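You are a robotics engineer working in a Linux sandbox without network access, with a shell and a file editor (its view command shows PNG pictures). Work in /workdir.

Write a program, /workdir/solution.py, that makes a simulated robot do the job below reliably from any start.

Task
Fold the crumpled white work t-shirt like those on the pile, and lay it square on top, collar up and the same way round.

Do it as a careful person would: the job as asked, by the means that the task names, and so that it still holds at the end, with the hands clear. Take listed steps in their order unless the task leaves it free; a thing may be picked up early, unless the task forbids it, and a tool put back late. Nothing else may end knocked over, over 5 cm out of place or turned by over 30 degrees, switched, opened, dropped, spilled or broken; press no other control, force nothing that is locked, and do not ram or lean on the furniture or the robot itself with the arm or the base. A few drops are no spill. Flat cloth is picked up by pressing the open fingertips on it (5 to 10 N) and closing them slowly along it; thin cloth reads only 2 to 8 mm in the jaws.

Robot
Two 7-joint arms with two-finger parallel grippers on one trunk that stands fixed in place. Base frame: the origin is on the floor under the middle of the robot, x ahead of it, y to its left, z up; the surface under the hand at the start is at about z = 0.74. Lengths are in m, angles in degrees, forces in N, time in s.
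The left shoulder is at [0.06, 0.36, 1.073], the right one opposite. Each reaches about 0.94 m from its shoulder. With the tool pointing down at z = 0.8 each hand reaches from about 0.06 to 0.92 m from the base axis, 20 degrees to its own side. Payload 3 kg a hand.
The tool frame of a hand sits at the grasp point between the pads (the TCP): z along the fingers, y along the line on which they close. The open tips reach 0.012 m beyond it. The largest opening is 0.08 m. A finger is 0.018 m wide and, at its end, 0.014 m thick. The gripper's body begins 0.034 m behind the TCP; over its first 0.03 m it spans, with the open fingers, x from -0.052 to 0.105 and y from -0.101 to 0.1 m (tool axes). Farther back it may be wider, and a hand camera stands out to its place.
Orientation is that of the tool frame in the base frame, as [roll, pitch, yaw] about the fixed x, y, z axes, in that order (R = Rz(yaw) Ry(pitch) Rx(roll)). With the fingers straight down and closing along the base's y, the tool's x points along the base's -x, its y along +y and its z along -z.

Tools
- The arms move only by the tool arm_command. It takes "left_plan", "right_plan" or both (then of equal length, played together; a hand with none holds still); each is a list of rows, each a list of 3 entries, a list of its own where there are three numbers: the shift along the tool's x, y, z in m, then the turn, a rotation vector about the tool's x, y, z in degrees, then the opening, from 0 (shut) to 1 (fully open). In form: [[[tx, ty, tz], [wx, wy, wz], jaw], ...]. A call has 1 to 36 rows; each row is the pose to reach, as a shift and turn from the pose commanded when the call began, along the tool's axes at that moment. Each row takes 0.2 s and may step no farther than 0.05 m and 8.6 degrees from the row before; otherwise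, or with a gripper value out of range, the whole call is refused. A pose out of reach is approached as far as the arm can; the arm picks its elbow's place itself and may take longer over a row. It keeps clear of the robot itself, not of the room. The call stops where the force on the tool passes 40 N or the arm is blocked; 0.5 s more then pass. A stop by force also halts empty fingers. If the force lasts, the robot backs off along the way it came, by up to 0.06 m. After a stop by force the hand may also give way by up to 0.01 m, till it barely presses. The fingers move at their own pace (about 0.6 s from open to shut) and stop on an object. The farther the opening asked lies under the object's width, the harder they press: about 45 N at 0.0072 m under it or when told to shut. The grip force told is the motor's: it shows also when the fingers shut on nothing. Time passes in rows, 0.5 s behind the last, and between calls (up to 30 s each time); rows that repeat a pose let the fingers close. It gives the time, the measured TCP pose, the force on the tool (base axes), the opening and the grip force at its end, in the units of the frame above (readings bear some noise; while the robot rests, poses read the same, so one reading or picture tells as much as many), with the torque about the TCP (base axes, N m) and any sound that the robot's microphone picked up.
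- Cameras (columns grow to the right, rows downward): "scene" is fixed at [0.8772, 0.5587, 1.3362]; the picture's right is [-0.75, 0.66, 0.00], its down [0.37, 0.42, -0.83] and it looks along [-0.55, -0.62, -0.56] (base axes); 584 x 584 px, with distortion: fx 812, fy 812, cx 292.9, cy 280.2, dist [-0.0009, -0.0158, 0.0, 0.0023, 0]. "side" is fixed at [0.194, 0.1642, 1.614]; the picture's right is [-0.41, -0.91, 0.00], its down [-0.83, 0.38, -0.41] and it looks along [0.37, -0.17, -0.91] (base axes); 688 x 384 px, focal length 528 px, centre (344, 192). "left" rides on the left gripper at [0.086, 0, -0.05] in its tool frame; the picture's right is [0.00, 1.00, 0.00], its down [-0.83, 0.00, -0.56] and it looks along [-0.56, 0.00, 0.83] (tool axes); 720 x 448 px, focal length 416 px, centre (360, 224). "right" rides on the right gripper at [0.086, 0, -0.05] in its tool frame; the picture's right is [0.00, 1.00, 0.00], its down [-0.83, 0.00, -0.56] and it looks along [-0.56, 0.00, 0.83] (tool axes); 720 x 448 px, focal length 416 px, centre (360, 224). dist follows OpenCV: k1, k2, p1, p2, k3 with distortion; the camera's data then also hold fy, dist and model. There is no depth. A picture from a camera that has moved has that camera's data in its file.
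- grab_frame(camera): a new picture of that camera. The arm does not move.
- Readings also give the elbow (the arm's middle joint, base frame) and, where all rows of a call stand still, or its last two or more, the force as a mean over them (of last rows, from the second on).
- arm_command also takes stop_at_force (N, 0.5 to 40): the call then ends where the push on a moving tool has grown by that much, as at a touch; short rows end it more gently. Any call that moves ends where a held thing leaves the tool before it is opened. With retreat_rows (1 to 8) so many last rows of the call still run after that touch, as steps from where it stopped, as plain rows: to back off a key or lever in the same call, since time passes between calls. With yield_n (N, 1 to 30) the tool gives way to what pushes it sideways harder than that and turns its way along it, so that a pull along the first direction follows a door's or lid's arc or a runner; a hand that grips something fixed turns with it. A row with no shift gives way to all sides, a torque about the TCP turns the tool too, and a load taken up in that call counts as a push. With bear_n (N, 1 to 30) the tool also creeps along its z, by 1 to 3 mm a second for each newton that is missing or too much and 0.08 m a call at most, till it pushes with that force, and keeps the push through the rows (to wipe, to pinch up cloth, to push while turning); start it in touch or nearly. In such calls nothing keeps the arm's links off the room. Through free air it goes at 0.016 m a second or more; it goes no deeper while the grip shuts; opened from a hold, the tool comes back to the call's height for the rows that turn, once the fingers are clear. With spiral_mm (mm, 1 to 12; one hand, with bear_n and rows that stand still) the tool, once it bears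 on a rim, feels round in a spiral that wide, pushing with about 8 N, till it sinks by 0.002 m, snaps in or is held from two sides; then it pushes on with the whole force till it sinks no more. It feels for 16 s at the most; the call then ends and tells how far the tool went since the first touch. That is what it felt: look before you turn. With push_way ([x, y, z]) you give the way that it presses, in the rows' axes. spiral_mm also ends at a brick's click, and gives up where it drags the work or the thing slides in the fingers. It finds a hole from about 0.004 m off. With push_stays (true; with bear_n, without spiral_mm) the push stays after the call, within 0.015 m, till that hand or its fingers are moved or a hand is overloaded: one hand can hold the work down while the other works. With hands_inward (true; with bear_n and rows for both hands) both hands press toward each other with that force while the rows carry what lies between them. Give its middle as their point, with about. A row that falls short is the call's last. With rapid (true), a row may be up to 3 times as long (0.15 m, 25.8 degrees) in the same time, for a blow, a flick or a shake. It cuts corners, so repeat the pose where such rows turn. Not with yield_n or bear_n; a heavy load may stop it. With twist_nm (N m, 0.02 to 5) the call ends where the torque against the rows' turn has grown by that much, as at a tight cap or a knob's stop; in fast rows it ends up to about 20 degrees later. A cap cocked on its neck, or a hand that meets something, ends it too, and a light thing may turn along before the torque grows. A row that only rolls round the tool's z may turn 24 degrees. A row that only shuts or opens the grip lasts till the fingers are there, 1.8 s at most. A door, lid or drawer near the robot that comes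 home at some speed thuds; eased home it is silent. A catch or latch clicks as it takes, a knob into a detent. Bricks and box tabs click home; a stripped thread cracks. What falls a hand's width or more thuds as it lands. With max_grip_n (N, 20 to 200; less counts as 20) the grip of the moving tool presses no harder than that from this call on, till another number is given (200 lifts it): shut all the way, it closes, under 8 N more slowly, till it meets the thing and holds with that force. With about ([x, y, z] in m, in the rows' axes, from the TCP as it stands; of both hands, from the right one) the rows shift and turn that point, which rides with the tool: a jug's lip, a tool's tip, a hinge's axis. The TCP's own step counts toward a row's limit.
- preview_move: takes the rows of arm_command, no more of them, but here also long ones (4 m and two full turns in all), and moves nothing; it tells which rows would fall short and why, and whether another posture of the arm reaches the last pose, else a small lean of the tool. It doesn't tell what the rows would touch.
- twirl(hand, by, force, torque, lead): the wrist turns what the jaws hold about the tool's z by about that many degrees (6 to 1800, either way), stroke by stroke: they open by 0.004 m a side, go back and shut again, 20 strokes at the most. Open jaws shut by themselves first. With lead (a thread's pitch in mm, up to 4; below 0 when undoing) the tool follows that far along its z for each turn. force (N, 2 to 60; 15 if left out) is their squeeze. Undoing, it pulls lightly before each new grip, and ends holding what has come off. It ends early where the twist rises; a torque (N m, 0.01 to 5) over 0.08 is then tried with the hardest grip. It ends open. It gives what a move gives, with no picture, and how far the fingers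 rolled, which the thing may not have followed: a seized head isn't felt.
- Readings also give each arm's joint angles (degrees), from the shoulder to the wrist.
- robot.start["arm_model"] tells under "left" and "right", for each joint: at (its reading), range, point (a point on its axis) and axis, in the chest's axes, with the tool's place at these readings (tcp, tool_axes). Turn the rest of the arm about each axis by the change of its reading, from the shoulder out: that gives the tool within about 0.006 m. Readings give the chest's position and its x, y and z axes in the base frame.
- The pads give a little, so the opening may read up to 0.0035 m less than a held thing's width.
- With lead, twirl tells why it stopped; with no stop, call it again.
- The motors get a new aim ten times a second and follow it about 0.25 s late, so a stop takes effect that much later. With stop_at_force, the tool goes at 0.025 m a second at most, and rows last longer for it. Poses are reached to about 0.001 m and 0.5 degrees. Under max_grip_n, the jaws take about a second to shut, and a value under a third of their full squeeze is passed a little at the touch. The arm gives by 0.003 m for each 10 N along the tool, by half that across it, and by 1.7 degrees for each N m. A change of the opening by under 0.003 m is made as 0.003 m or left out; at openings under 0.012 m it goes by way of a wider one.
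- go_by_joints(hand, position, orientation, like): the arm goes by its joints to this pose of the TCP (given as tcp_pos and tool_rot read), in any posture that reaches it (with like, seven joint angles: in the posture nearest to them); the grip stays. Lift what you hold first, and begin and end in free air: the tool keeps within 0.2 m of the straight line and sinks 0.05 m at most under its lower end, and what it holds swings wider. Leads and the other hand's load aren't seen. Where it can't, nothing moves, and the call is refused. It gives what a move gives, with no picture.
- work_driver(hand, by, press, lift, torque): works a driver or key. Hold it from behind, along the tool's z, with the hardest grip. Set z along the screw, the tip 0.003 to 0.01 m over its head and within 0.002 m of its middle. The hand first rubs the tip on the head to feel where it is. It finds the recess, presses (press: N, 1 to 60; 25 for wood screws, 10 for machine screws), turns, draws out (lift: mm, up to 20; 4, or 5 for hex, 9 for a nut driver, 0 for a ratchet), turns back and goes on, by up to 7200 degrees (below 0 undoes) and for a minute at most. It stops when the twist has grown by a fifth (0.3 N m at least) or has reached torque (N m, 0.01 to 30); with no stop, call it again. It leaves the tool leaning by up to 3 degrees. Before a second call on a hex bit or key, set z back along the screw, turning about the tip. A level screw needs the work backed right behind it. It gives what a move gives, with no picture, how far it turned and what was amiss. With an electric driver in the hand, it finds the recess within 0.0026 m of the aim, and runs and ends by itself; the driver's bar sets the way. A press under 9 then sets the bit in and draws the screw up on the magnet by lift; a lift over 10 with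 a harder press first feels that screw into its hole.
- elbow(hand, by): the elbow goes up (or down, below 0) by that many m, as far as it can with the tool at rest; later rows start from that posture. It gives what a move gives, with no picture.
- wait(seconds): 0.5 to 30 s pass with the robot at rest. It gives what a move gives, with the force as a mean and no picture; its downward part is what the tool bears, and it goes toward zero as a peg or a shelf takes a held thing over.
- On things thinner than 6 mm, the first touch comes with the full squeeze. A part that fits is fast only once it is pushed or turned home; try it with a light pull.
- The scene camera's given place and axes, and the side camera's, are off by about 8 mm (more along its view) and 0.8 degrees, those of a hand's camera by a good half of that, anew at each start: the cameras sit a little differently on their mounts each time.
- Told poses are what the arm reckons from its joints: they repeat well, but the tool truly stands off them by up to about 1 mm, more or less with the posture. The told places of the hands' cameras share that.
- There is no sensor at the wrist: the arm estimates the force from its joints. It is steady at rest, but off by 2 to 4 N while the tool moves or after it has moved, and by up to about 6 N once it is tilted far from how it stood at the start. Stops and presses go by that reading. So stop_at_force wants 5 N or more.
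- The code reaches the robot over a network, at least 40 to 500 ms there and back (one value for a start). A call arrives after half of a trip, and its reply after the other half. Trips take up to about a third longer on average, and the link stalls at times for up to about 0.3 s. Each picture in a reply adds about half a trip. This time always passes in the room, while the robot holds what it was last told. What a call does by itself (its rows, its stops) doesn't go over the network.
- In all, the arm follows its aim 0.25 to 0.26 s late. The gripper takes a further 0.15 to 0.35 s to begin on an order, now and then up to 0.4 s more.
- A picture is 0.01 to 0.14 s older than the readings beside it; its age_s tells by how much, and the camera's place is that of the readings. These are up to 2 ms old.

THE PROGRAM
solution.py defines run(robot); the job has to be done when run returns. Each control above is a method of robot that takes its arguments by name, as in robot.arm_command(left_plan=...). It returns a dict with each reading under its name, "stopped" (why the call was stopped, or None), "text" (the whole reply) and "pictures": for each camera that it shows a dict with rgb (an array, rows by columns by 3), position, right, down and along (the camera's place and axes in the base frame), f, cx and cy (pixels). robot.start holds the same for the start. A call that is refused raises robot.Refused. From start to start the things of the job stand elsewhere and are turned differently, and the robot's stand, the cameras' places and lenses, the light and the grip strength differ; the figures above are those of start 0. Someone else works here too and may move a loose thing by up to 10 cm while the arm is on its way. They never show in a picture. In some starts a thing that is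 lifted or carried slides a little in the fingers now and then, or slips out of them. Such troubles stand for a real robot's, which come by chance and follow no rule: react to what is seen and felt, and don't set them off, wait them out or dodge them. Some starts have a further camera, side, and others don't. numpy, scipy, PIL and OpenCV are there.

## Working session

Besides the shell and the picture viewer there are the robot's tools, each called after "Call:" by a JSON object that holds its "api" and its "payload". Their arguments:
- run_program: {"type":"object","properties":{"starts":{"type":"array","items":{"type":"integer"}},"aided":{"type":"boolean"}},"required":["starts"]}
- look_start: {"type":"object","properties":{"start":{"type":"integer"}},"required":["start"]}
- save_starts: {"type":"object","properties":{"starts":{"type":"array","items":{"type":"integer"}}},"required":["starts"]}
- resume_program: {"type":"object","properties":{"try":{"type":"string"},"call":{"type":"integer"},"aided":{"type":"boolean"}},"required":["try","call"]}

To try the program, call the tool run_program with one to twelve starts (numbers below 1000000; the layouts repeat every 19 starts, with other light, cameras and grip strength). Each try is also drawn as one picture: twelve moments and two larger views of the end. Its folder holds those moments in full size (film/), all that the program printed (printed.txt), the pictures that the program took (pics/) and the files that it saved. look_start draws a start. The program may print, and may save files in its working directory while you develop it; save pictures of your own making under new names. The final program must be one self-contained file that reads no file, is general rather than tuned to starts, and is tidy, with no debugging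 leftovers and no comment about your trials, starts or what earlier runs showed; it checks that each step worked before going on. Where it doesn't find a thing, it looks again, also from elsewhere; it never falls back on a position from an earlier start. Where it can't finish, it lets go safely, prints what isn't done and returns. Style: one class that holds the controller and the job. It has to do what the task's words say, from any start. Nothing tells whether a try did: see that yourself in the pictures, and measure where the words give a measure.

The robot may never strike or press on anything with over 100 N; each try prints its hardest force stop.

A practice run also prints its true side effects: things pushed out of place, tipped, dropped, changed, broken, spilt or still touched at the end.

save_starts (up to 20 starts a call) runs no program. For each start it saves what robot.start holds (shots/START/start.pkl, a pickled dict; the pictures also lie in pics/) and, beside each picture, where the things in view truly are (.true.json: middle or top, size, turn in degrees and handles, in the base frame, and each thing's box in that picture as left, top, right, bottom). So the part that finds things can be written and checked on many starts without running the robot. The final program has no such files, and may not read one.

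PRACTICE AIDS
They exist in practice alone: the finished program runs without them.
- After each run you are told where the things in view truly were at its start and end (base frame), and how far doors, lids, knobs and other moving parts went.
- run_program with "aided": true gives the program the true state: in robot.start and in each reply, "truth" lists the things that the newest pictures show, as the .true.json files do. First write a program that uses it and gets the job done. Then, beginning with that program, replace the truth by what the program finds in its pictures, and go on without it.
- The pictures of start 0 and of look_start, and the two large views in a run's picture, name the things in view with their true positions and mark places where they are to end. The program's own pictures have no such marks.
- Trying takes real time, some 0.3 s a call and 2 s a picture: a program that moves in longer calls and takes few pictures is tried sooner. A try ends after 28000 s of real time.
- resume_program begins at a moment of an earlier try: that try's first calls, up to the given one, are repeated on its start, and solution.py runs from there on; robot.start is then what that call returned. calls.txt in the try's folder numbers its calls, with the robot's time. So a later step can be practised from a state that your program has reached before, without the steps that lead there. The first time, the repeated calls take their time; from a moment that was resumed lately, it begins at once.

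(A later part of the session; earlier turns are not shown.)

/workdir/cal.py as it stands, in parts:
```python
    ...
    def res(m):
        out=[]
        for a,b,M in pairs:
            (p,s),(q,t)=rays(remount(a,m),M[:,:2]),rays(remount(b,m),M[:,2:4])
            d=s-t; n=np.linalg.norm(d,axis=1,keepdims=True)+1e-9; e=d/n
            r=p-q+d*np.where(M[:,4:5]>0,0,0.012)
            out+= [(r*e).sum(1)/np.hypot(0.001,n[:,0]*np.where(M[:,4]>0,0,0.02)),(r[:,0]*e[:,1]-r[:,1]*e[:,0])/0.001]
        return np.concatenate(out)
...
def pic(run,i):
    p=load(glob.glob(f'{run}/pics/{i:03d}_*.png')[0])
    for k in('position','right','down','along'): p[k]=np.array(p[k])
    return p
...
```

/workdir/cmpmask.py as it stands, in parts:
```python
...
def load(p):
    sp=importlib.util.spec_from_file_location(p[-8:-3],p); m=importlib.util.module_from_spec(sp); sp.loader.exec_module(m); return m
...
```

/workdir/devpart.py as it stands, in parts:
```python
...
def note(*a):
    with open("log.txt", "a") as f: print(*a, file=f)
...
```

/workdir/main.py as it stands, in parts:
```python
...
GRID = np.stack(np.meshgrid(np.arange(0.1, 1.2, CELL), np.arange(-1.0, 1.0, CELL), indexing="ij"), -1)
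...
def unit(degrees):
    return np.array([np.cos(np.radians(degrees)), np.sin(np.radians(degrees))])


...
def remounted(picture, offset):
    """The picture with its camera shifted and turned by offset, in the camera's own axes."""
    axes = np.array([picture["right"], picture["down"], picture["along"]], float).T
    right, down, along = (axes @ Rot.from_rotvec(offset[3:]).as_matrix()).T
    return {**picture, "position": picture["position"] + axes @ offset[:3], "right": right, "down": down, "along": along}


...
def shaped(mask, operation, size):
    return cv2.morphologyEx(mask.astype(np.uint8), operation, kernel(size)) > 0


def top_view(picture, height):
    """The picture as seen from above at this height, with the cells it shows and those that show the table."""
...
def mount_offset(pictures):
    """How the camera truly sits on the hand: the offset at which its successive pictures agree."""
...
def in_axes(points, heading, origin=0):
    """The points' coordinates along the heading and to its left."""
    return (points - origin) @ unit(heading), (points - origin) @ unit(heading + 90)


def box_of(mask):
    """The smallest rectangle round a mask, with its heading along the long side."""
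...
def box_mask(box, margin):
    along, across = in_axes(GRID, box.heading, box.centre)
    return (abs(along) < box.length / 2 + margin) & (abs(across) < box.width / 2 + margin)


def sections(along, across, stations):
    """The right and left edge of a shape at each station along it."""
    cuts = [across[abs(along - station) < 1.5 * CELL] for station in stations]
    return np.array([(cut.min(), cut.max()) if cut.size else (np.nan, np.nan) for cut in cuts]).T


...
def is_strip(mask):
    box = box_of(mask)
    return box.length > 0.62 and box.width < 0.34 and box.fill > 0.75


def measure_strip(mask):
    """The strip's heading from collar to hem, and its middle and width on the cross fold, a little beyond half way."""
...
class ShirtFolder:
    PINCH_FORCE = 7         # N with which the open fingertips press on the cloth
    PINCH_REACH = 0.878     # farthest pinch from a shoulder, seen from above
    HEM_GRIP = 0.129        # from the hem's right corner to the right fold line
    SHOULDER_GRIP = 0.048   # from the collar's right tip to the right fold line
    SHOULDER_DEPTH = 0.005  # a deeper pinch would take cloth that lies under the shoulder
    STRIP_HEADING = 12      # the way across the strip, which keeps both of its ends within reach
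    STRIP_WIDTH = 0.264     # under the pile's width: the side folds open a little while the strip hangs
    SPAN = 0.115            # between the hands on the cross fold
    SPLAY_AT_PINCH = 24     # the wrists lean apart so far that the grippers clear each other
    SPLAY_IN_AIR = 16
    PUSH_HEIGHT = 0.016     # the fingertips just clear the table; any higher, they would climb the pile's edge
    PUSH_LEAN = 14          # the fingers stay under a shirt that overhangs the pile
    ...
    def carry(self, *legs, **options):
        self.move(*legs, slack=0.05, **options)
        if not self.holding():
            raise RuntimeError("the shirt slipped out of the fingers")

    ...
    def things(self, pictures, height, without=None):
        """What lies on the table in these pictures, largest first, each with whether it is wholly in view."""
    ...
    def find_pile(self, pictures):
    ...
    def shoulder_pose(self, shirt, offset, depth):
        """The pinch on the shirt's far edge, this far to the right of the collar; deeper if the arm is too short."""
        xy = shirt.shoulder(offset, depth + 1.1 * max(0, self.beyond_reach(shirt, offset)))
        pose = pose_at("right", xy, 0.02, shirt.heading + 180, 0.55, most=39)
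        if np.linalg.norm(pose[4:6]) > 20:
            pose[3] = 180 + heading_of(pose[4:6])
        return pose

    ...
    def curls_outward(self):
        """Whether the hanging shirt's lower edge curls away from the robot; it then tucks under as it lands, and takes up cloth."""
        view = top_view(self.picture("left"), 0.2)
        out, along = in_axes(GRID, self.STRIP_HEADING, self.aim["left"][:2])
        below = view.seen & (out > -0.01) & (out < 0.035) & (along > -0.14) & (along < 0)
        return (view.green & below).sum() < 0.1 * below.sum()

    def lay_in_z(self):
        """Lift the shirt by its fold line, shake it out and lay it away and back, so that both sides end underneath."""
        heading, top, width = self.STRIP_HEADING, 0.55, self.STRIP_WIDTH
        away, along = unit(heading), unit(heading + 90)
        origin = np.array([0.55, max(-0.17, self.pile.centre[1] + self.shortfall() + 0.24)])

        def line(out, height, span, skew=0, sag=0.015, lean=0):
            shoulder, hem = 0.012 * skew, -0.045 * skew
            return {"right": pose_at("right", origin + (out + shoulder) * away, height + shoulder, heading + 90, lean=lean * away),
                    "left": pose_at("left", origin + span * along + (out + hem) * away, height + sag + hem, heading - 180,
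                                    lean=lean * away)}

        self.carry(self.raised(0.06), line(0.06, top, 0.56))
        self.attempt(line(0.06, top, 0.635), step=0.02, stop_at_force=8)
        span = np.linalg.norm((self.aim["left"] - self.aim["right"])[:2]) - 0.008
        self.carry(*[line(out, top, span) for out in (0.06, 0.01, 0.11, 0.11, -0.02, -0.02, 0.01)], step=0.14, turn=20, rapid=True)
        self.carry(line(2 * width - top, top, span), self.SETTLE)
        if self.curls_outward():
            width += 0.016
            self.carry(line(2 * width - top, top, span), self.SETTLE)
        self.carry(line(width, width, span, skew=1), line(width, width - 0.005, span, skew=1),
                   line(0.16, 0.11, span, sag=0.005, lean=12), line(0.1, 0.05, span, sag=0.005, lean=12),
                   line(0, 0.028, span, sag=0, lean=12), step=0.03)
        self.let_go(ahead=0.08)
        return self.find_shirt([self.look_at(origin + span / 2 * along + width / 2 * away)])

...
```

```bash
cd /workdir && cat devpart.py | head -150; cat variants.py; cat mk.py
```

```text
# ---- dev ----
import sys, time, traceback, pickle
def note(*a):
    with open("log.txt", "a") as f: print(*a, file=f)
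CENTRES = np.array([[0.578, 0.126], [0.666, 0.024], [0.604, 0.107], [0.567, -0.074], [0.546, -0.019], [0.554, 0.088], [0.545, 0.146], [0.649, 0.069], [0.659, 0.081], [0.695, 0.155], [0.537, 0.046], [0.535, 0.09], [0.514, 0.0], [0.577, 0.044], [0.606, 0.049], [0.571, 0.104], [0.532, 0.087], [0.567, 0.066], [0.508, 0.079]])
PILES = np.array([[0.469, -0.394], [0.569, -0.494], [0.519, -0.444], [0.469, -0.594], [0.469, -0.544], [0.469, -0.444], [0.419, -0.394], [0.569, -0.444], [0.569, -0.444], [0.569, -0.394], [0.419, -0.494], [0.419, -0.444], [0.419, -0.544], [0.469, -0.494], [0.519, -0.494], [0.469, -0.444], [0.419, -0.444], [0.469, -0.494], [0.419, -0.444]])
class Dev(ShirtFolder):
    def caller(self):
        f = sys._getframe(2); names = []
        while f and len(names) < 2:
            if f.f_code.co_name not in ("hurry", "move", "carry", "attempt", "picture", "<listcomp>") and f.f_code.co_name not in names: names.append(f.f_code.co_name)
            f = f.f_back
        return "<".join(names)
    def attempt(self, *legs, **o):
        ok = super().attempt(*legs, **o); s = self.state
        note(f"[{s['time']:.1f}] {self.caller()} {'' if ok or 'stop_at_force' in o else 'FAIL'} {(s['stopped'] or '')[:70]}",
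             *[f"| {h[0]} {s[h+'_tcp_pos']} F={s[h+'_wrist_force']} w={s[h+'_grip_width']} g={s[h+'_grasp_force']} q={np.round(s[h+'_joint angles']).astype(int).tolist()}" for h in HANDS])
        if any(k in s["text"].lower() for k in ("slid", "slip", "sound", "thud")): note("   TEXT", [l for l in s["text"].split("\n") if not l.startswith(("left", "right", "chest", "time"))])
        return ok
    def picture(self, camera="right"):
        p = super().picture(camera); self.shots = getattr(self, "shots", [])
        self.shots.append((self.caller(), camera, np.round(self.state["time"], 1))); note("   pic", len(self.shots), self.shots[-1])
        if self.pile is not None: note("   AT", self.pile.centre.round(4).tolist(), round(float(self.pile.heading), 1))
        return p
    def curls_outward(self):
        x = super().curls_outward(); note("CURL", x); return x
    def has_moved(self, *a):
        m = super().has_moved(*a)
        if m: note("MOVED")
        return m
    def find_pile(self, *a):
        super().find_pile(*a); p = self.pile; note("PILE", p.centre.round(4).tolist(), round(float(p.heading), 1), round(float(p.length), 3), round(float(p.width), 3))
    def survey(self):
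        cloth = super().survey()
        m = GRID[cloth].mean(0)
        n = int(np.argmin(np.linalg.norm(CENTRES - (m - [-0.03, 0.002]), axis=1) + np.linalg.norm(PILES - self.pile.centre, axis=1)))
        n = KEYS.get(tuple(np.round(self.robot.start["pictures"]["scene"]["position"], 3)), n)
        V = VARIANTS.get(n, {})
        if isinstance(V, list): V = V[int(round(abs(self.robot.start['pictures']['scene']['position'][2]) * 1e4)) % len(V)]
        self.__dict__.update(V)
        note("VARIANT", n, V); note("OFFSET", self.offset.round(5).tolist()); note("SHIRT", m.round(3), measure_crumpled(cloth).heading, round(cloth.sum() * CELL ** 2, 3))
        return cloth
    def lay_in_z(self):
        c = super().lay_in_z(); b = box_of(c)
        if is_strip(c):
            s = measure_strip(c); note("STRIP", s.centre.round(4).tolist(), round(s.heading, 1), round(s.width, 3), round(b.length, 3), round(b.width, 3), round(b.fill, 2))
        return c
    def outline_of_pile(self):
        a, c = super().outline_of_pile(); note("OUTLINE", np.round([a.min(), a.max(), c.min(), c.max(), self.pile.length / 2, self.pile.width / 2], 3)); return a, c
def run(robot):
    try: Dev(robot).do_job()
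    except Exception: note(traceback.format_exc()[-400:]); print(traceback.format_exc()[-120:])
VARIANTS = {}
import sys,pickle,os,numpy as np
exec(open('variants.py').read())
K={tuple(float(x) for x in np.round(pickle.load(open(f'shots/{s}/start.pkl','rb'))['pictures']['scene']['position'],3)):s for s in VARIANTS if not isinstance(VARIANTS[s],list) and os.path.exists(f'shots/{s}/start.pkl')}
open('solution.py','w').write(''.join(open(f).read() for f in ['main.py','devpart.py']+sys.argv[1:]+['variants.py'])+f'KEYS = {K}\n')
print(list(VARIANTS))
```

View /workdir/v/f.jpg

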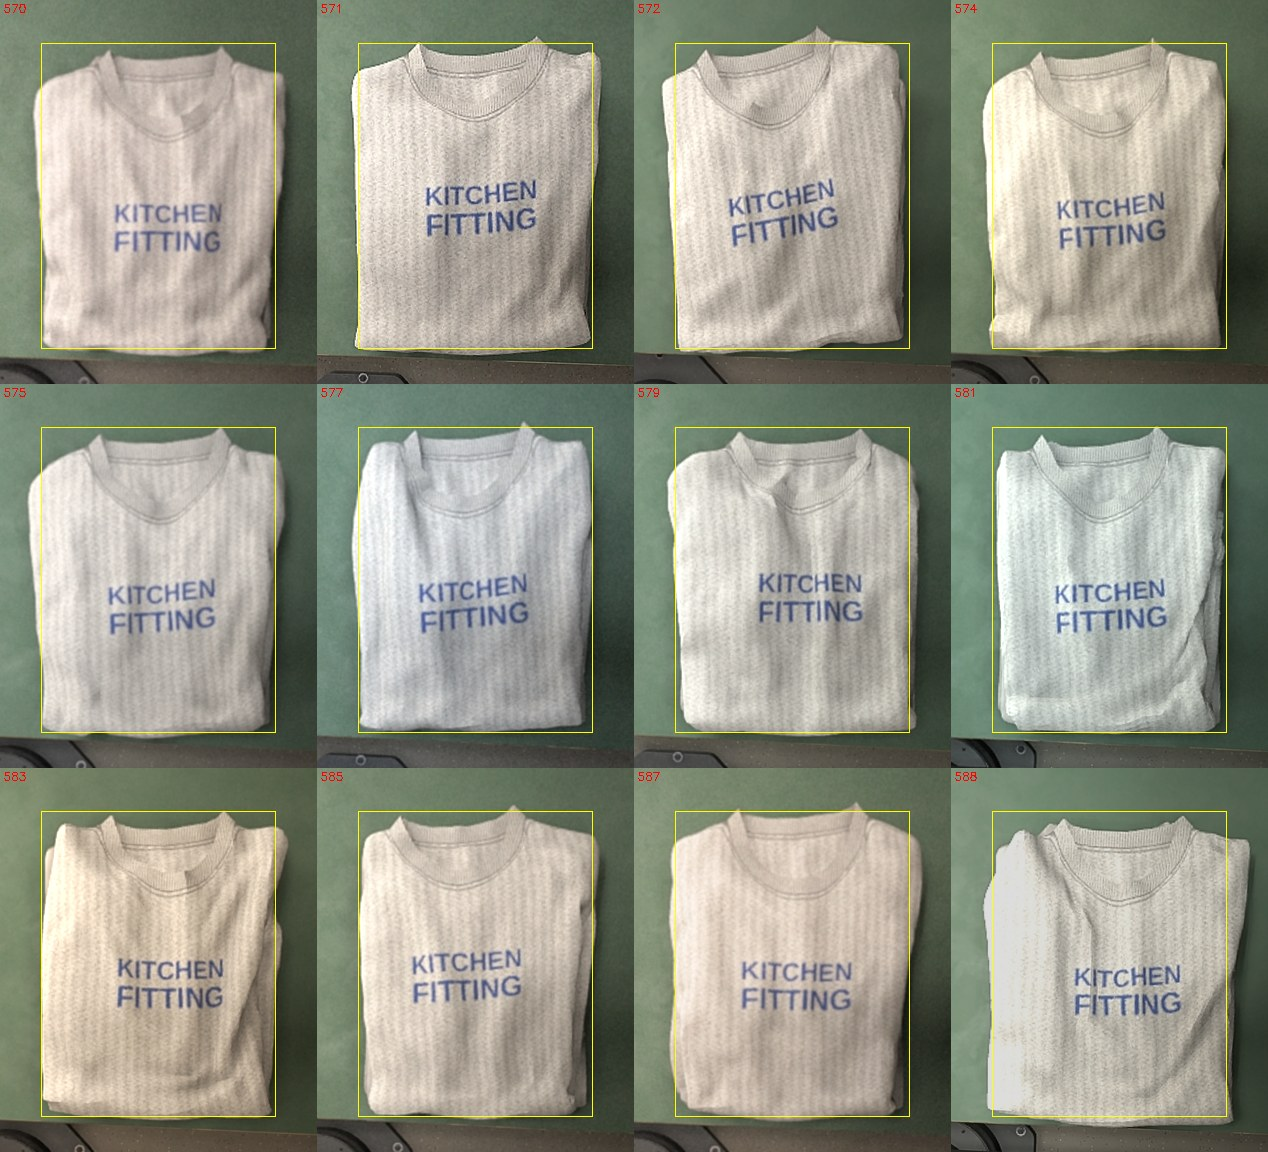

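View /workdir/v/s.jpg

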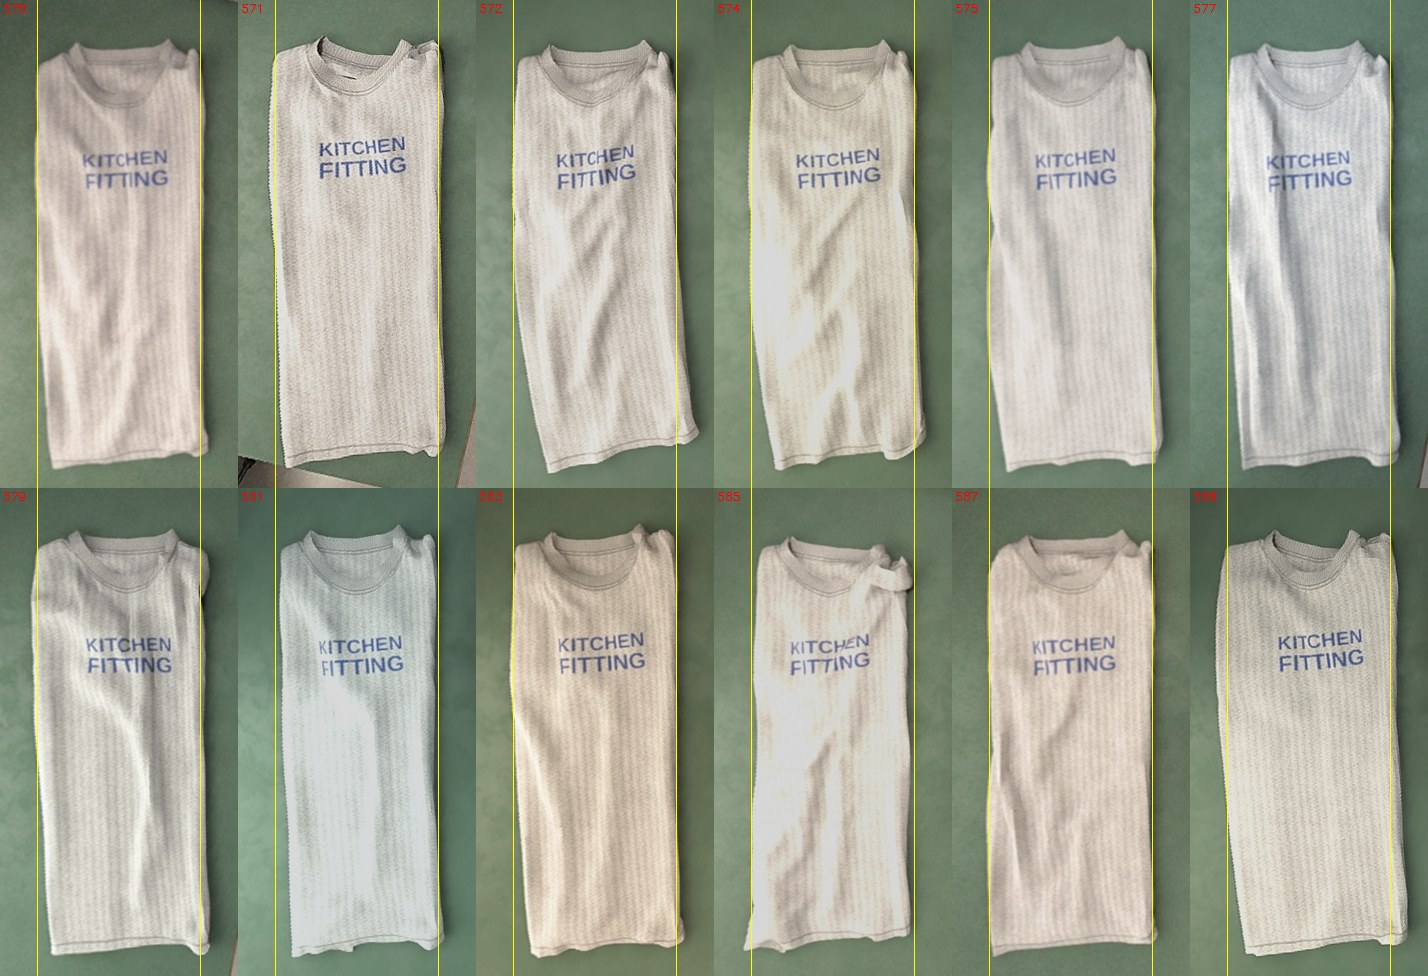

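```bash
cd /workdir && ls runs/049_start572 && cut -c1-220 runs/049_start572/calls.txt | head -50; cat runs/049_start572/printed.txt; cat cal.py | head -20
```

```text
calls.txt
film
film.png
pics
printed.txt
solution.py
1 1.6 s arm_command
2 1.8 s grab_frame
3 4.2 s arm_command
4 4.4 s grab_frame
5 8.1 s arm_command
6 8.3 s grab_frame
7 12.2 s arm_command
8 12.5 s grab_frame
9 12.9 s grab_frame
10 15.7 s arm_command
11 24.0 s arm_command
12 25.6 s arm_command
13 31.0 s arm_command
14 34.7 s arm_command
15 37.6 s arm_command
16 41.3 s arm_command
17 41.5 s grab_frame
18 48.2 s arm_command
19 50.6 s arm_command
20 52.5 s arm_command
21 52.6 s grab_frame
22 55.1 s arm_command
23 55.3 s grab_frame
24 57.9 s arm_command
25 59.4 s arm_command
26 62.3 s arm_command
27 64.4 s arm_command
28 67.0 s arm_command
29 67.2 s grab_frame
30 69.6 s arm_command
31 69.8 s grab_frame
32 70.2 s grab_frame
33 72.9 s arm_command
34 81.8 s arm_command
35 82.8 s arm_command
36 85.9 s arm_command
37 93.9 s arm_command
38 95.0 s arm_command
39 100.1 s arm_command
40 102.2 s arm_command
41 103.8 s arm_command
42 106.5 s arm_command
43 106.7 s grab_frame
44 109.1 s arm_command
45 110.6 s arm_command
46 113.5 s arm_command
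47 115.4 s arm_command
48 118.0 s arm_command
49 118.2 s grab_frame
Done: laying the shirt neatly on the pile.
Done: leaving the pile in its place.
import numpy as np, cv2, glob, json, sys, time
from scipy.spatial.transform import Rotation as Rot
from scipy.optimize import least_squares
from tools import load
TABLE=0.74
exec(open('vis.py').read())
X,Y=np.meshgrid(GRID_X,GRID_Y,indexing='ij')
def remount(pic,m):
    R=np.array([pic['right'],pic['down'],pic['along']],float).T
    Q=R@Rot.from_rotvec(m[3:]).as_matrix()
    return {**pic,'position':pic['position']+R@m[:3],'right':Q[:,0],'down':Q[:,1],'along':Q[:,2]}
def rays(pic,uv):
    d=np.outer((uv[:,0]-pic['cx'])/pic['f'],pic['right'])+np.outer((uv[:,1]-pic['cy'])/pic['f'],pic['down'])+pic['along']
    s=d[:,:2]/d[:,2:]
    return pic['position'][:2]+s*(TABLE-pic['position'][2]),s
def flat(pic,h=0.0):
    u,v=(a.astype(np.float32) for a in to_pixels(pic,np.stack([X,Y,np.full_like(X,TABLE+h)],-1)))
    H,W=pic['rgb'].shape[:2]
    ok=(u>2)&(u<W-3)&(v>2)&(v<H-3)&((v<355)|((u>200)&(u<490)))
    g=np.log(pic['rgb'].astype(np.float32).mean(-1)+8)
```

```bash
cd /workdir && cat > spn.py <<'E'
import sys,glob,numpy as np,main as M
from cal import pic
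for run in sum([sorted(glob.glob(f'runs/{r}_*'),key=lambda r:int(r.split('start')[1])) for r in sys.argv[1:]],[]):
    l=sorted(int(p.split('/')[-1][:3]) for p in glob.glob(f'{run}/pics/*_left.png') if '/000_' not in p)
    hang=[i for i in l if pic(run,i)['position'][2]>1.3]
    if not hang: continue
    p=pic(run,hang[-1]); r,d,a=(np.array(p[k]) for k in('right','down','along'))
    x=-0.83*d-0.56*a; z=-0.56*d+0.83*a; tcp=np.array(p['position'])-0.086*x+0.05*z
    t=[float(s.split()[1]) for s in open(run+'/calls.txt')]
    print(run[5:],tcp.round(4),'span~%.3f'%((0.5285-tcp[0])/0.2079),np.round(np.diff(t)[8:18],1))
E
python spn.py 049 048
```

```text
049_start570 [0.4005 0.4609 1.3055] span~0.616 [1.8 8.3 1.  4.2 4.3 2.9 3.7 0.1 6.7 2.8]
049_start571 [0.3989 0.5518 1.3055] span~0.623 [0.1 0.2 1.7 8.4 1.6 5.5 3.8 2.4 3.6 0.1]
049_start572 [0.3991 0.5057 1.3047] span~0.622 [2.8 8.3 1.6 5.4 3.7 2.9 3.7 0.2 6.7 2.4]
049_start574 [0.401  0.461  1.3055] span~0.613 [2.8 8.8 1.8 5.2 4.3 2.9 3.8 0.3 7.1 2.8]
049_start575 [0.4013 0.46   1.3057] span~0.612 [1.8 8.2 1.5 4.6 4.1 2.7 3.6 0.  6.8 7. ]
049_start577 [0.4014 0.5495 1.3052] span~0.611 [2.  9.1 1.1 4.8 3.8 2.6 3.7 0.2 6.7 2.3]
049_start579 [0.4041 0.5313 1.3058] span~0.598 [2.3 8.4 1.8 5.3 3.7 2.6 3.8 0.4 4.1 6.6]
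049_start581 [0.3998 0.4368 1.3055] span~0.619 [2.1 8.8 1.3 5.4 4.1 3.  4.  0.5 7.1 2.6]
049_start583 [0.3989 0.465  1.305 ] span~0.624 [1.7 8.2 1.6 5.  3.6 2.7 3.6 0.  6.5 2.3]
049_start585 [0.4031 0.4425 1.3049] span~0.603 [2.6 8.4 1.7 4.4 3.5 2.9 3.6 0.2 6.7 3.5]
049_start587 [0.3993 0.4609 1.3059] span~0.621 [2.8 4.3 1.2 4.6 3.8 2.9 3.8 0.3 6.9 3.2]
049_start588 [0.3993 0.4323 1.3056] span~0.621 [1.9 8.2 1.  4.3 3.9 2.7 3.6 0.1 3.9 6.5]
048_start551 [0.3988 0.4634 1.3057] span~0.624 [1.8 8.3 0.9 4.8 4.2 2.7 3.7 0.1 6.6 2.3]
048_start553 [0.4014 0.5014 1.3054] span~0.611 [2.7 9.  1.2 4.5 3.7 2.9 3.7 0.1 3.9 6.7]
048_start554 [0.4    0.4639 1.3047] span~0.618 [2.4 8.  0.9 5.7 4.1 2.8 3.5 0.1 6.6 2.9]
048_start557 [0.3985 0.4518 1.3055] span~0.625 [2.9 4.6 1.8 5.  4.  3.  3.9 0.4 7.  7.5]
048_start558 [0.4008 0.55   1.3049] span~0.614 [2.  8.7 1.8 5.3 3.8 2.8 4.  0.3 7.  3.3]
048_start559 [0.3974 0.5515 1.3069] span~0.631 [1.9 8.6 0.9 5.3 3.7 3.1 4.4 0.2 3.7 6.7]
048_start561 [0.3991 0.4345 1.3052] span~0.622 [2.5 8.9 1.  4.2 3.5 2.6 3.6 0.  3.8 6.3]
048_start562 [0.4009 0.4349 1.3054] span~0.614 [2.7 5.4 1.  4.3 3.8 2.7 3.7 0.2 6.7 2.3]
048_start563 [0.405  0.4114 1.3049] span~0.594 [0.2 0.2 2.3 8.  1.6 4.7 3.2 2.6 3.6 0.1]
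048_start565 [0.4061 0.482  1.3052] span~0.589 [1.9 8.7 2.1 4.5 3.1 2.6 3.6 0.1 3.7 6.6]
048_start567 [0.4001 0.4365 1.3052] span~0.618 [2.3 4.9 1.2 5.3 3.9 2.8 3.9 0.4 6.9 2.5]
048_start569 [0.401  0.4337 1.3056] span~0.613 [2.6 9.5 1.3 4.9 4.  3.  4.1 0.5 4.5 7. ]
```

View /workdir/runs/049_start572/film.png

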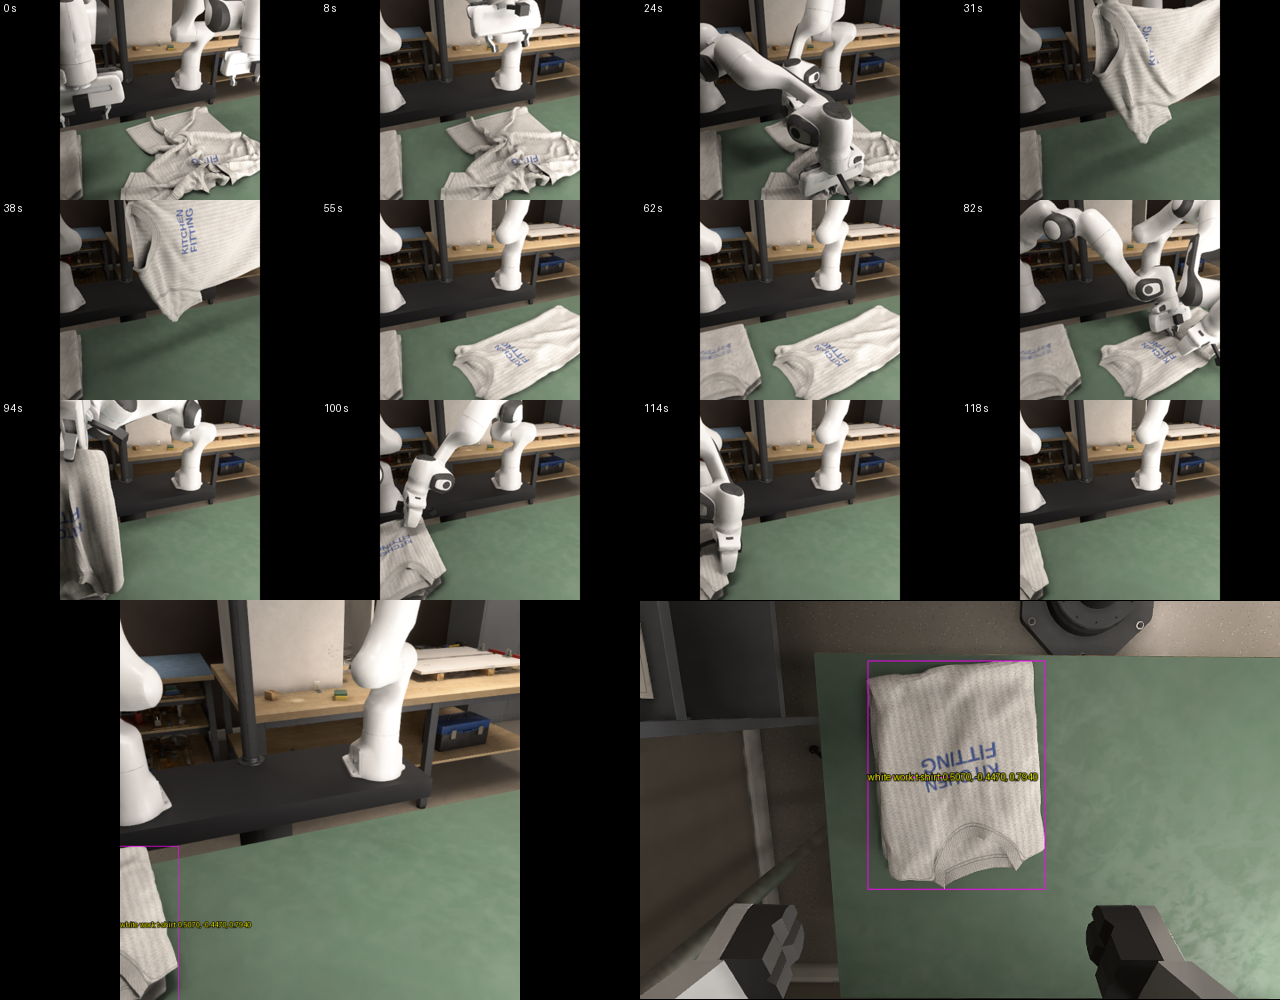

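```bash
cd /workdir && ls runs | sed 's/_.*//' | sort | uniq -c | tail -14; cat > ban.py <<'E'
import sys,glob,pickle,numpy as np,cv2,main as M
from cal import pic
from multiprocessing import Pool
class R: start={h+k:v for h in M.HANDS for k,v in (('_grip_width',.08),('_tcp_pos',[0,0,0]),('_tool_rot',[180,0,180]))}
def P(run,i): p=pic(run,i); p['position']=np.array(p['position']); return p
def tilt(p,mask,h,heading):
    v=M.top_view(p,h); rgb=v.rgb; b=(rgb[...,2]-rgb[...,0])/(rgb.mean(-1)+8); m=M.shaped(mask,cv2.MORPH_ERODE,0.04)
    b=b-np.median(b[m]); ink=m&(b>0.4*np.percentile(b[m],99.5))
    pts=M.GRID[ink]; pts=pts[np.linalg.norm(pts-np.median(pts,0),axis=1)<0.09]
    hs=heading+np.arange(-15,15.1,0.25)
    def sc(x):
        a=pts@M.unit(x); hh=np.histogram(a-a.mean(),np.arange(-.07,.07,.0005))[0].astype(float); hh=cv2.GaussianBlur(hh[:,None],(1,0),1e-3,sigmaY=3); return (hh**2).sum()
    return max(hs,key=sc)-heading, pts.mean(0)
def one(run):
  try:
    ids=lambda c:sorted(int(p.split('/')[-1][:3]) for p in glob.glob(f'{run}/pics/*_{c}.png') if '/000_' not in p)
    r,l=ids('right'),ids('left'); off=M.mount_offset([P(run,i) for i in r[:3]]); G=lambda i:M.remounted(P(run,i),off)
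    d=M.ShirtFolder(R); d.things([G(i) for i in r[:3]],0.005)
    for i in r[4:]:
        p=G(i); t=d.things([p],0.005)
        if t and M.is_strip(t[0][0]) and t[0][1]: break
    mask=t[0][0]; s=M.measure_strip(mask); L=M.box_of(mask).length
    al,ac=M.in_axes(M.GRID[mask],s.heading,s.centre); st=np.linspace(al.min()+0.06,al.max()-0.06,20); rr,ll=M.sections(al,ac,st)
    ban=np.degrees(np.arctan(np.polyfit(st,(rr+ll)/2,1)[0])); t0,_=tilt(p,mask,0.008,s.heading)
    before=[i for i in r if i<l[-1]][-1]; after=[i for i in r if i>l[-1]+1]
    d.look_at=lambda *a,**k:G(before); d.find_pile([G(before)]); q=G(after[0])
    blob=[b for b,_ in d.things([q],0.05) if (b&M.box_mask(d.pile,-0.08)).any()][0]
    a,c=M.in_axes(M.GRID[blob],d.pile.heading,d.pile.centre); r2,l2=M.sections(a,c,np.array([-0.15,-0.05,0.05,0.11]))
    t1,cen=tilt(q,blob,0.055,d.pile.heading); pc=M.in_axes(cen,d.pile.heading,d.pile.centre)[1]
    return run[5:],[ban,t0,t1,pc,*((r2+l2)/2),*(l2-r2),np.ptp(a),np.ptp(c),*(ll-rr)[[0,3,10,19]],L]
  except Exception as e: return run[5:],None
if __name__=='__main__':
    runs=sum([sorted(glob.glob(f'runs/{r}_*')) for r in sys.argv[1:]],[])
    with Pool(4) as p: res=dict(p.map(one,runs))
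    try: old=pickle.load(open('ban.pkl','rb'))
    except Exception: old={}
    pickle.dump({**old,**res},open('ban.pkl','wb')); print(len(res),sum(v is None for v in res.values()))
E
nproc; time python ban.py 042 043 044 045 046 048 049
```

```text
     12 036
     12 037
      1 038
      1 039
      1 040
      1 041
      1 042
      1 043
      1 044
      1 045
      1 046
     12 047
     12 048
     12 049
2
29 5
real	0m14.070s
user	0m24.319s
sys	0m2.505s
```

```bash
cd /workdir && ls runs | sed 's/_.*//' | sort | uniq -c | awk '$1>=10{printf "%s ",$2}'; python ban.py 034 035 036 037 047; python - <<'E'
import pickle,numpy as np
np.set_printoptions(precision=3,suppress=True,linewidth=200)
D={k:np.array(v) for k,v in pickle.load(open('/workdir/ban.pkl','rb')).items() if v is not None and np.isfinite(v).all()}
names='ban t0 t1 printc m-15 m-5 m5 m11 w-15 w-5 w5 w11 len wid s0 s3 s10 s19 L'.split()
for g in('034','035','036','037','047','048','049'):
    A=np.array([v for k,v in D.items() if k.startswith(g)])
    if len(A): print(g,len(A),A.mean(0)); 
A=np.array([v for k,v in D.items() if k[:3] in('036','037','048','049')]); print(names); print(len(A),'mean',A.mean(0)); print('sd',A.std(0))
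for j in(2,3,4,7):
    X=np.c_[np.ones(len(A)),A[:,0],A[:,1]]; b=np.linalg.lstsq(X,A[:,j],rcond=None)[0]; print(names[j],np.round(b,4),'res',(A[:,j]-X@b).std().round(4))
for k,v in D.items():
    if k[:3] in('036','037','048','049') and (abs(v[0])>1.5 or abs(v[2])>5): print(k,v[:14])
E
```

```text
007 008 009 010 011 012 013 015 016 017 018 022 027 035 036 037 047 048 049 49 4
035 11 [2.04  4.    0.068 0.004 0.006 0.003 0.002 0.    0.26  0.272 0.281 0.284 0.373 0.291 0.259 0.264 0.263 0.259 0.686]
036 10 [2.072 5.175 4.3   0.006 0.001 0.003 0.003 0.    0.268 0.275 0.286 0.285 0.371 0.291 0.245 0.252 0.257 0.261 0.7  ]
037 12 [ 1.501  2.938  2.5   -0.002  0.001  0.001 -0.    -0.003  0.266  0.273  0.284  0.285  0.372  0.291  0.255  0.261  0.256  0.253  0.694]
047 12 [ 0.574  1.625 -0.542 -0.     0.001  0.    -0.003 -0.005  0.269  0.274  0.292  0.298  0.373  0.303  0.262  0.263  0.255  0.267  0.687]
048 12 [ 1.639  3.917  2.062 -0.003  0.001  0.002  0.001 -0.002  0.271  0.279  0.29   0.291  0.379  0.299  0.261  0.269  0.263  0.255  0.689]
049 12 [ 1.353  2.188  2.479 -0.006  0.002  0.002  0.    -0.001  0.274  0.279  0.291  0.292  0.377  0.298  0.263  0.269  0.266  0.259  0.687]
['ban', 't0', 't1', 'printc', 'm-15', 'm-5', 'm5', 'm11', 'w-15', 'w-5', 'w5', 'w11', 'len', 'wid', 's0', 's3', 's10', 's19', 'L']
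46 mean [ 1.622  3.484  2.772 -0.002  0.001  0.002  0.001 -0.002  0.27   0.277  0.288  0.289  0.375  0.295  0.257  0.263  0.261  0.257  0.692]
sd [1.097 3.336 2.755 0.009 0.002 0.003 0.004 0.005 0.006 0.007 0.009 0.009 0.01  0.01  0.014 0.015 0.013 0.011 0.009]
t1 [0.906 0.836 0.146] res 2.5175
printc [-0.003 -0.     0.   ] res 0.0092
m-15 [0.001 0.    0.   ] res 0.0021
m11 [-0.002  0.001 -0.   ] res 0.005
048_start553 [ 2.75   7.75   6.5   -0.006  0.     0.003  0.009  0.008  0.278  0.293  0.299  0.299  0.391  0.305]
048_start554 [ 2.189  3.25   4.75  -0.006  0.002  0.001  0.001  0.002  0.266  0.28   0.298  0.296  0.37   0.299]
048_start557 [ 2.035  3.5    1.5   -0.008  0.003 -0.002 -0.004 -0.001  0.274  0.282  0.288  0.29   0.366  0.292]
048_start558 [ 2.027  4.75   4.     0.008  0.002  0.003  0.    -0.005  0.266  0.274  0.287  0.295  0.375  0.297]
048_start562 [ 2.012  4.25   0.     0.001  0.002  0.001 -0.005 -0.009  0.266  0.268  0.287  0.293  0.363  0.295]
048_start565 [ 2.248  0.    -0.75  -0.012 -0.003 -0.006 -0.003 -0.005  0.274  0.282  0.289  0.282  0.386  0.291]
048_start567 [ 2.148  4.     4.25  -0.001  0.001 -0.003  0.002  0.     0.269  0.278  0.287  0.28   0.375  0.29 ]
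048_start569 [ 2.837  5.75   3.    -0.001  0.007  0.008  0.004  0.002  0.28   0.286  0.304  0.3    0.368  0.309]
049_start572 [ 3.339  8.    10.5    0.01   0.003  0.007  0.007  0.01   0.27   0.278  0.284  0.29   0.401  0.293]
049_start574 [  1.938 -15.      4.     -0.003   0.004   0.005   0.007   0.006   0.274   0.282   0.286   0.29    0.377   0.293]
049_start577 [1.483 3.75  5.25  0.002 0.003 0.002 0.005 0.001 0.271 0.278 0.289 0.278 0.372 0.291]
049_start579 [ 1.636 -0.75  -0.5   -0.021 -0.005 -0.004 -0.004  0.     0.28   0.285  0.293  0.298  0.37   0.303]
049_start583 [ 1.535  3.75  -1.25  -0.014  0.004  0.001 -0.004 -0.007  0.272  0.281  0.284  0.284  0.371  0.297]
049_start588 [ 2.733  4.75   1.    -0.023  0.    -0.003 -0.006 -0.014  0.292  0.292  0.31   0.302  0.382  0.319]
036_start275 [ 3.277  6.    -1.25  -0.004  0.     0.002  0.001  0.     0.264  0.264  0.27   0.274  0.364  0.274]
036_start294 [ 2.469  4.     4.25   0.016  0.004  0.004  0.002 -0.     0.269  0.278  0.289  0.295  0.371  0.297]
036_start332 [0.748 5.5   5.25  0.009 0.001 0.003 0.005 0.002 0.264 0.276 0.286 0.288 0.38  0.291]
036_start370 [1.759 2.25  4.5   0.019 0.    0.004 0.009 0.007 0.265 0.27  0.287 0.29  0.377 0.291]
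036_start389 [ 2.556  5.     5.25   0.002 -0.002 -0.    -0.003 -0.002  0.274  0.278  0.287  0.285  0.373  0.292]
036_start427 [ 2.264  4.     5.25   0.011 -0.     0.003  0.007  0.002  0.266  0.27   0.286  0.276  0.372  0.29 ]
036_start446 [ 2.737  7.     6.5    0.006  0.004  0.004  0.005 -0.001  0.276  0.29   0.293  0.287  0.367  0.299]
036_start465 [3.566 6.25  5.25  0.005 0.002 0.004 0.004 0.002 0.264 0.27  0.274 0.272 0.362 0.281]
037_start273 [ 1.788  2.25   0.    -0.01  -0.001 -0.002 -0.004 -0.009  0.267  0.275  0.293  0.292  0.378  0.303]
037_start276 [ 1.853  4.5    1.75  -0.009  0.001 -0.004 -0.007 -0.01   0.27   0.281  0.289  0.293  0.369  0.295]
037_start278 [ 3.337  4.25  -1.5   -0.008  0.005  0.    -0.004 -0.008  0.27   0.27   0.283  0.288  0.361  0.293]
037_start282 [ 1.9    2.75   3.5    0.01   0.002 -0.002 -0.003 -0.003  0.262  0.278  0.278  0.278  0.373  0.284]
037_start286 [ 2.695  6.     5.25  -0.009  0.001  0.001  0.001 -0.006  0.265  0.267  0.281  0.285  0.37   0.292]
037_start305 [ 2.162  2.5    6.25   0.003  0.002  0.004  0.001 -0.002  0.268  0.272  0.282  0.278  0.374  0.285]
037_start484 [ 2.548  2.5    4.75  -0.006  0.     0.001  0.001 -0.001  0.268  0.275  0.272  0.274  0.372  0.278]
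```

```bash
cd /workdir && cp main.py dev/main_049.py && python - <<'E'
s=open('main.py').read()
a=s.index('    def curls_outward(self):'); b=s.index('    def lay_in_z(self):')
s=s[:a]+s[b:]
old='''        self.carry(line(2 * width - top, top, span), self.SETTLE)
        if self.curls_outward():
            width += 0.016
            self.carry(line(2 * width - top, top, span), self.SETTLE)
'''
assert old in s
s=s.replace(old,'''        self.carry(line(2 * width - top, top, span), self.SETTLE)
''')
s=s.replace('shoulder, hem = 0.012 * skew, -0.045 * skew','shoulder, hem = 0.008 * skew, -0.042 * skew')
s=s.replace('SHOULDER_GRIP = 0.048 ','SHOULDER_GRIP = 0.044 ')
s=s.replace('shirt.heading + 180, 0.55, most=39)','shirt.heading + 180, 0.45, most=39)')
open('main.py','w').write(s)
d=open('devpart.py').read()
d=d.replace('''    def curls_outward(self):
        x = super().curls_outward(); note("CURL", x); return x
''','')
open('devpart.py','w').write(d)
E
diff dev/main_049.py main.py; cp main.py solution.py; python -c "import solution"
```

```text
271c271
<     SHOULDER_GRIP = 0.048   # from the collar's right tip to the right fold line
---
>     SHOULDER_GRIP = 0.044   # from the collar's right tip to the right fold line
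476c476
<         pose = pose_at("right", xy, 0.02, shirt.heading + 180, 0.55, most=39)
---
>         pose = pose_at("right", xy, 0.02, shirt.heading + 180, 0.45, most=39)
509,515d508
<     def curls_outward(self):
<         """Whether the hanging shirt's lower edge curls away from the robot; it then tucks under as it lands, and takes up cloth."""
<         view = top_view(self.picture("left"), 0.2)
<         out, along = in_axes(GRID, self.STRIP_HEADING, self.aim["left"][:2])
<         below = view.seen & (out > -0.01) & (out < 0.035) & (along > -0.14) & (along < 0)
<         return (view.green & below).sum() < 0.1 * below.sum()
< 
523c516
<             shoulder, hem = 0.012 * skew, -0.045 * skew
---
>             shoulder, hem = 0.008 * skew, -0.042 * skew
533,535d525
<         if self.curls_outward():
<             width += 0.016
<             self.carry(line(2 * width - top, top, span), self.SETTLE)
```

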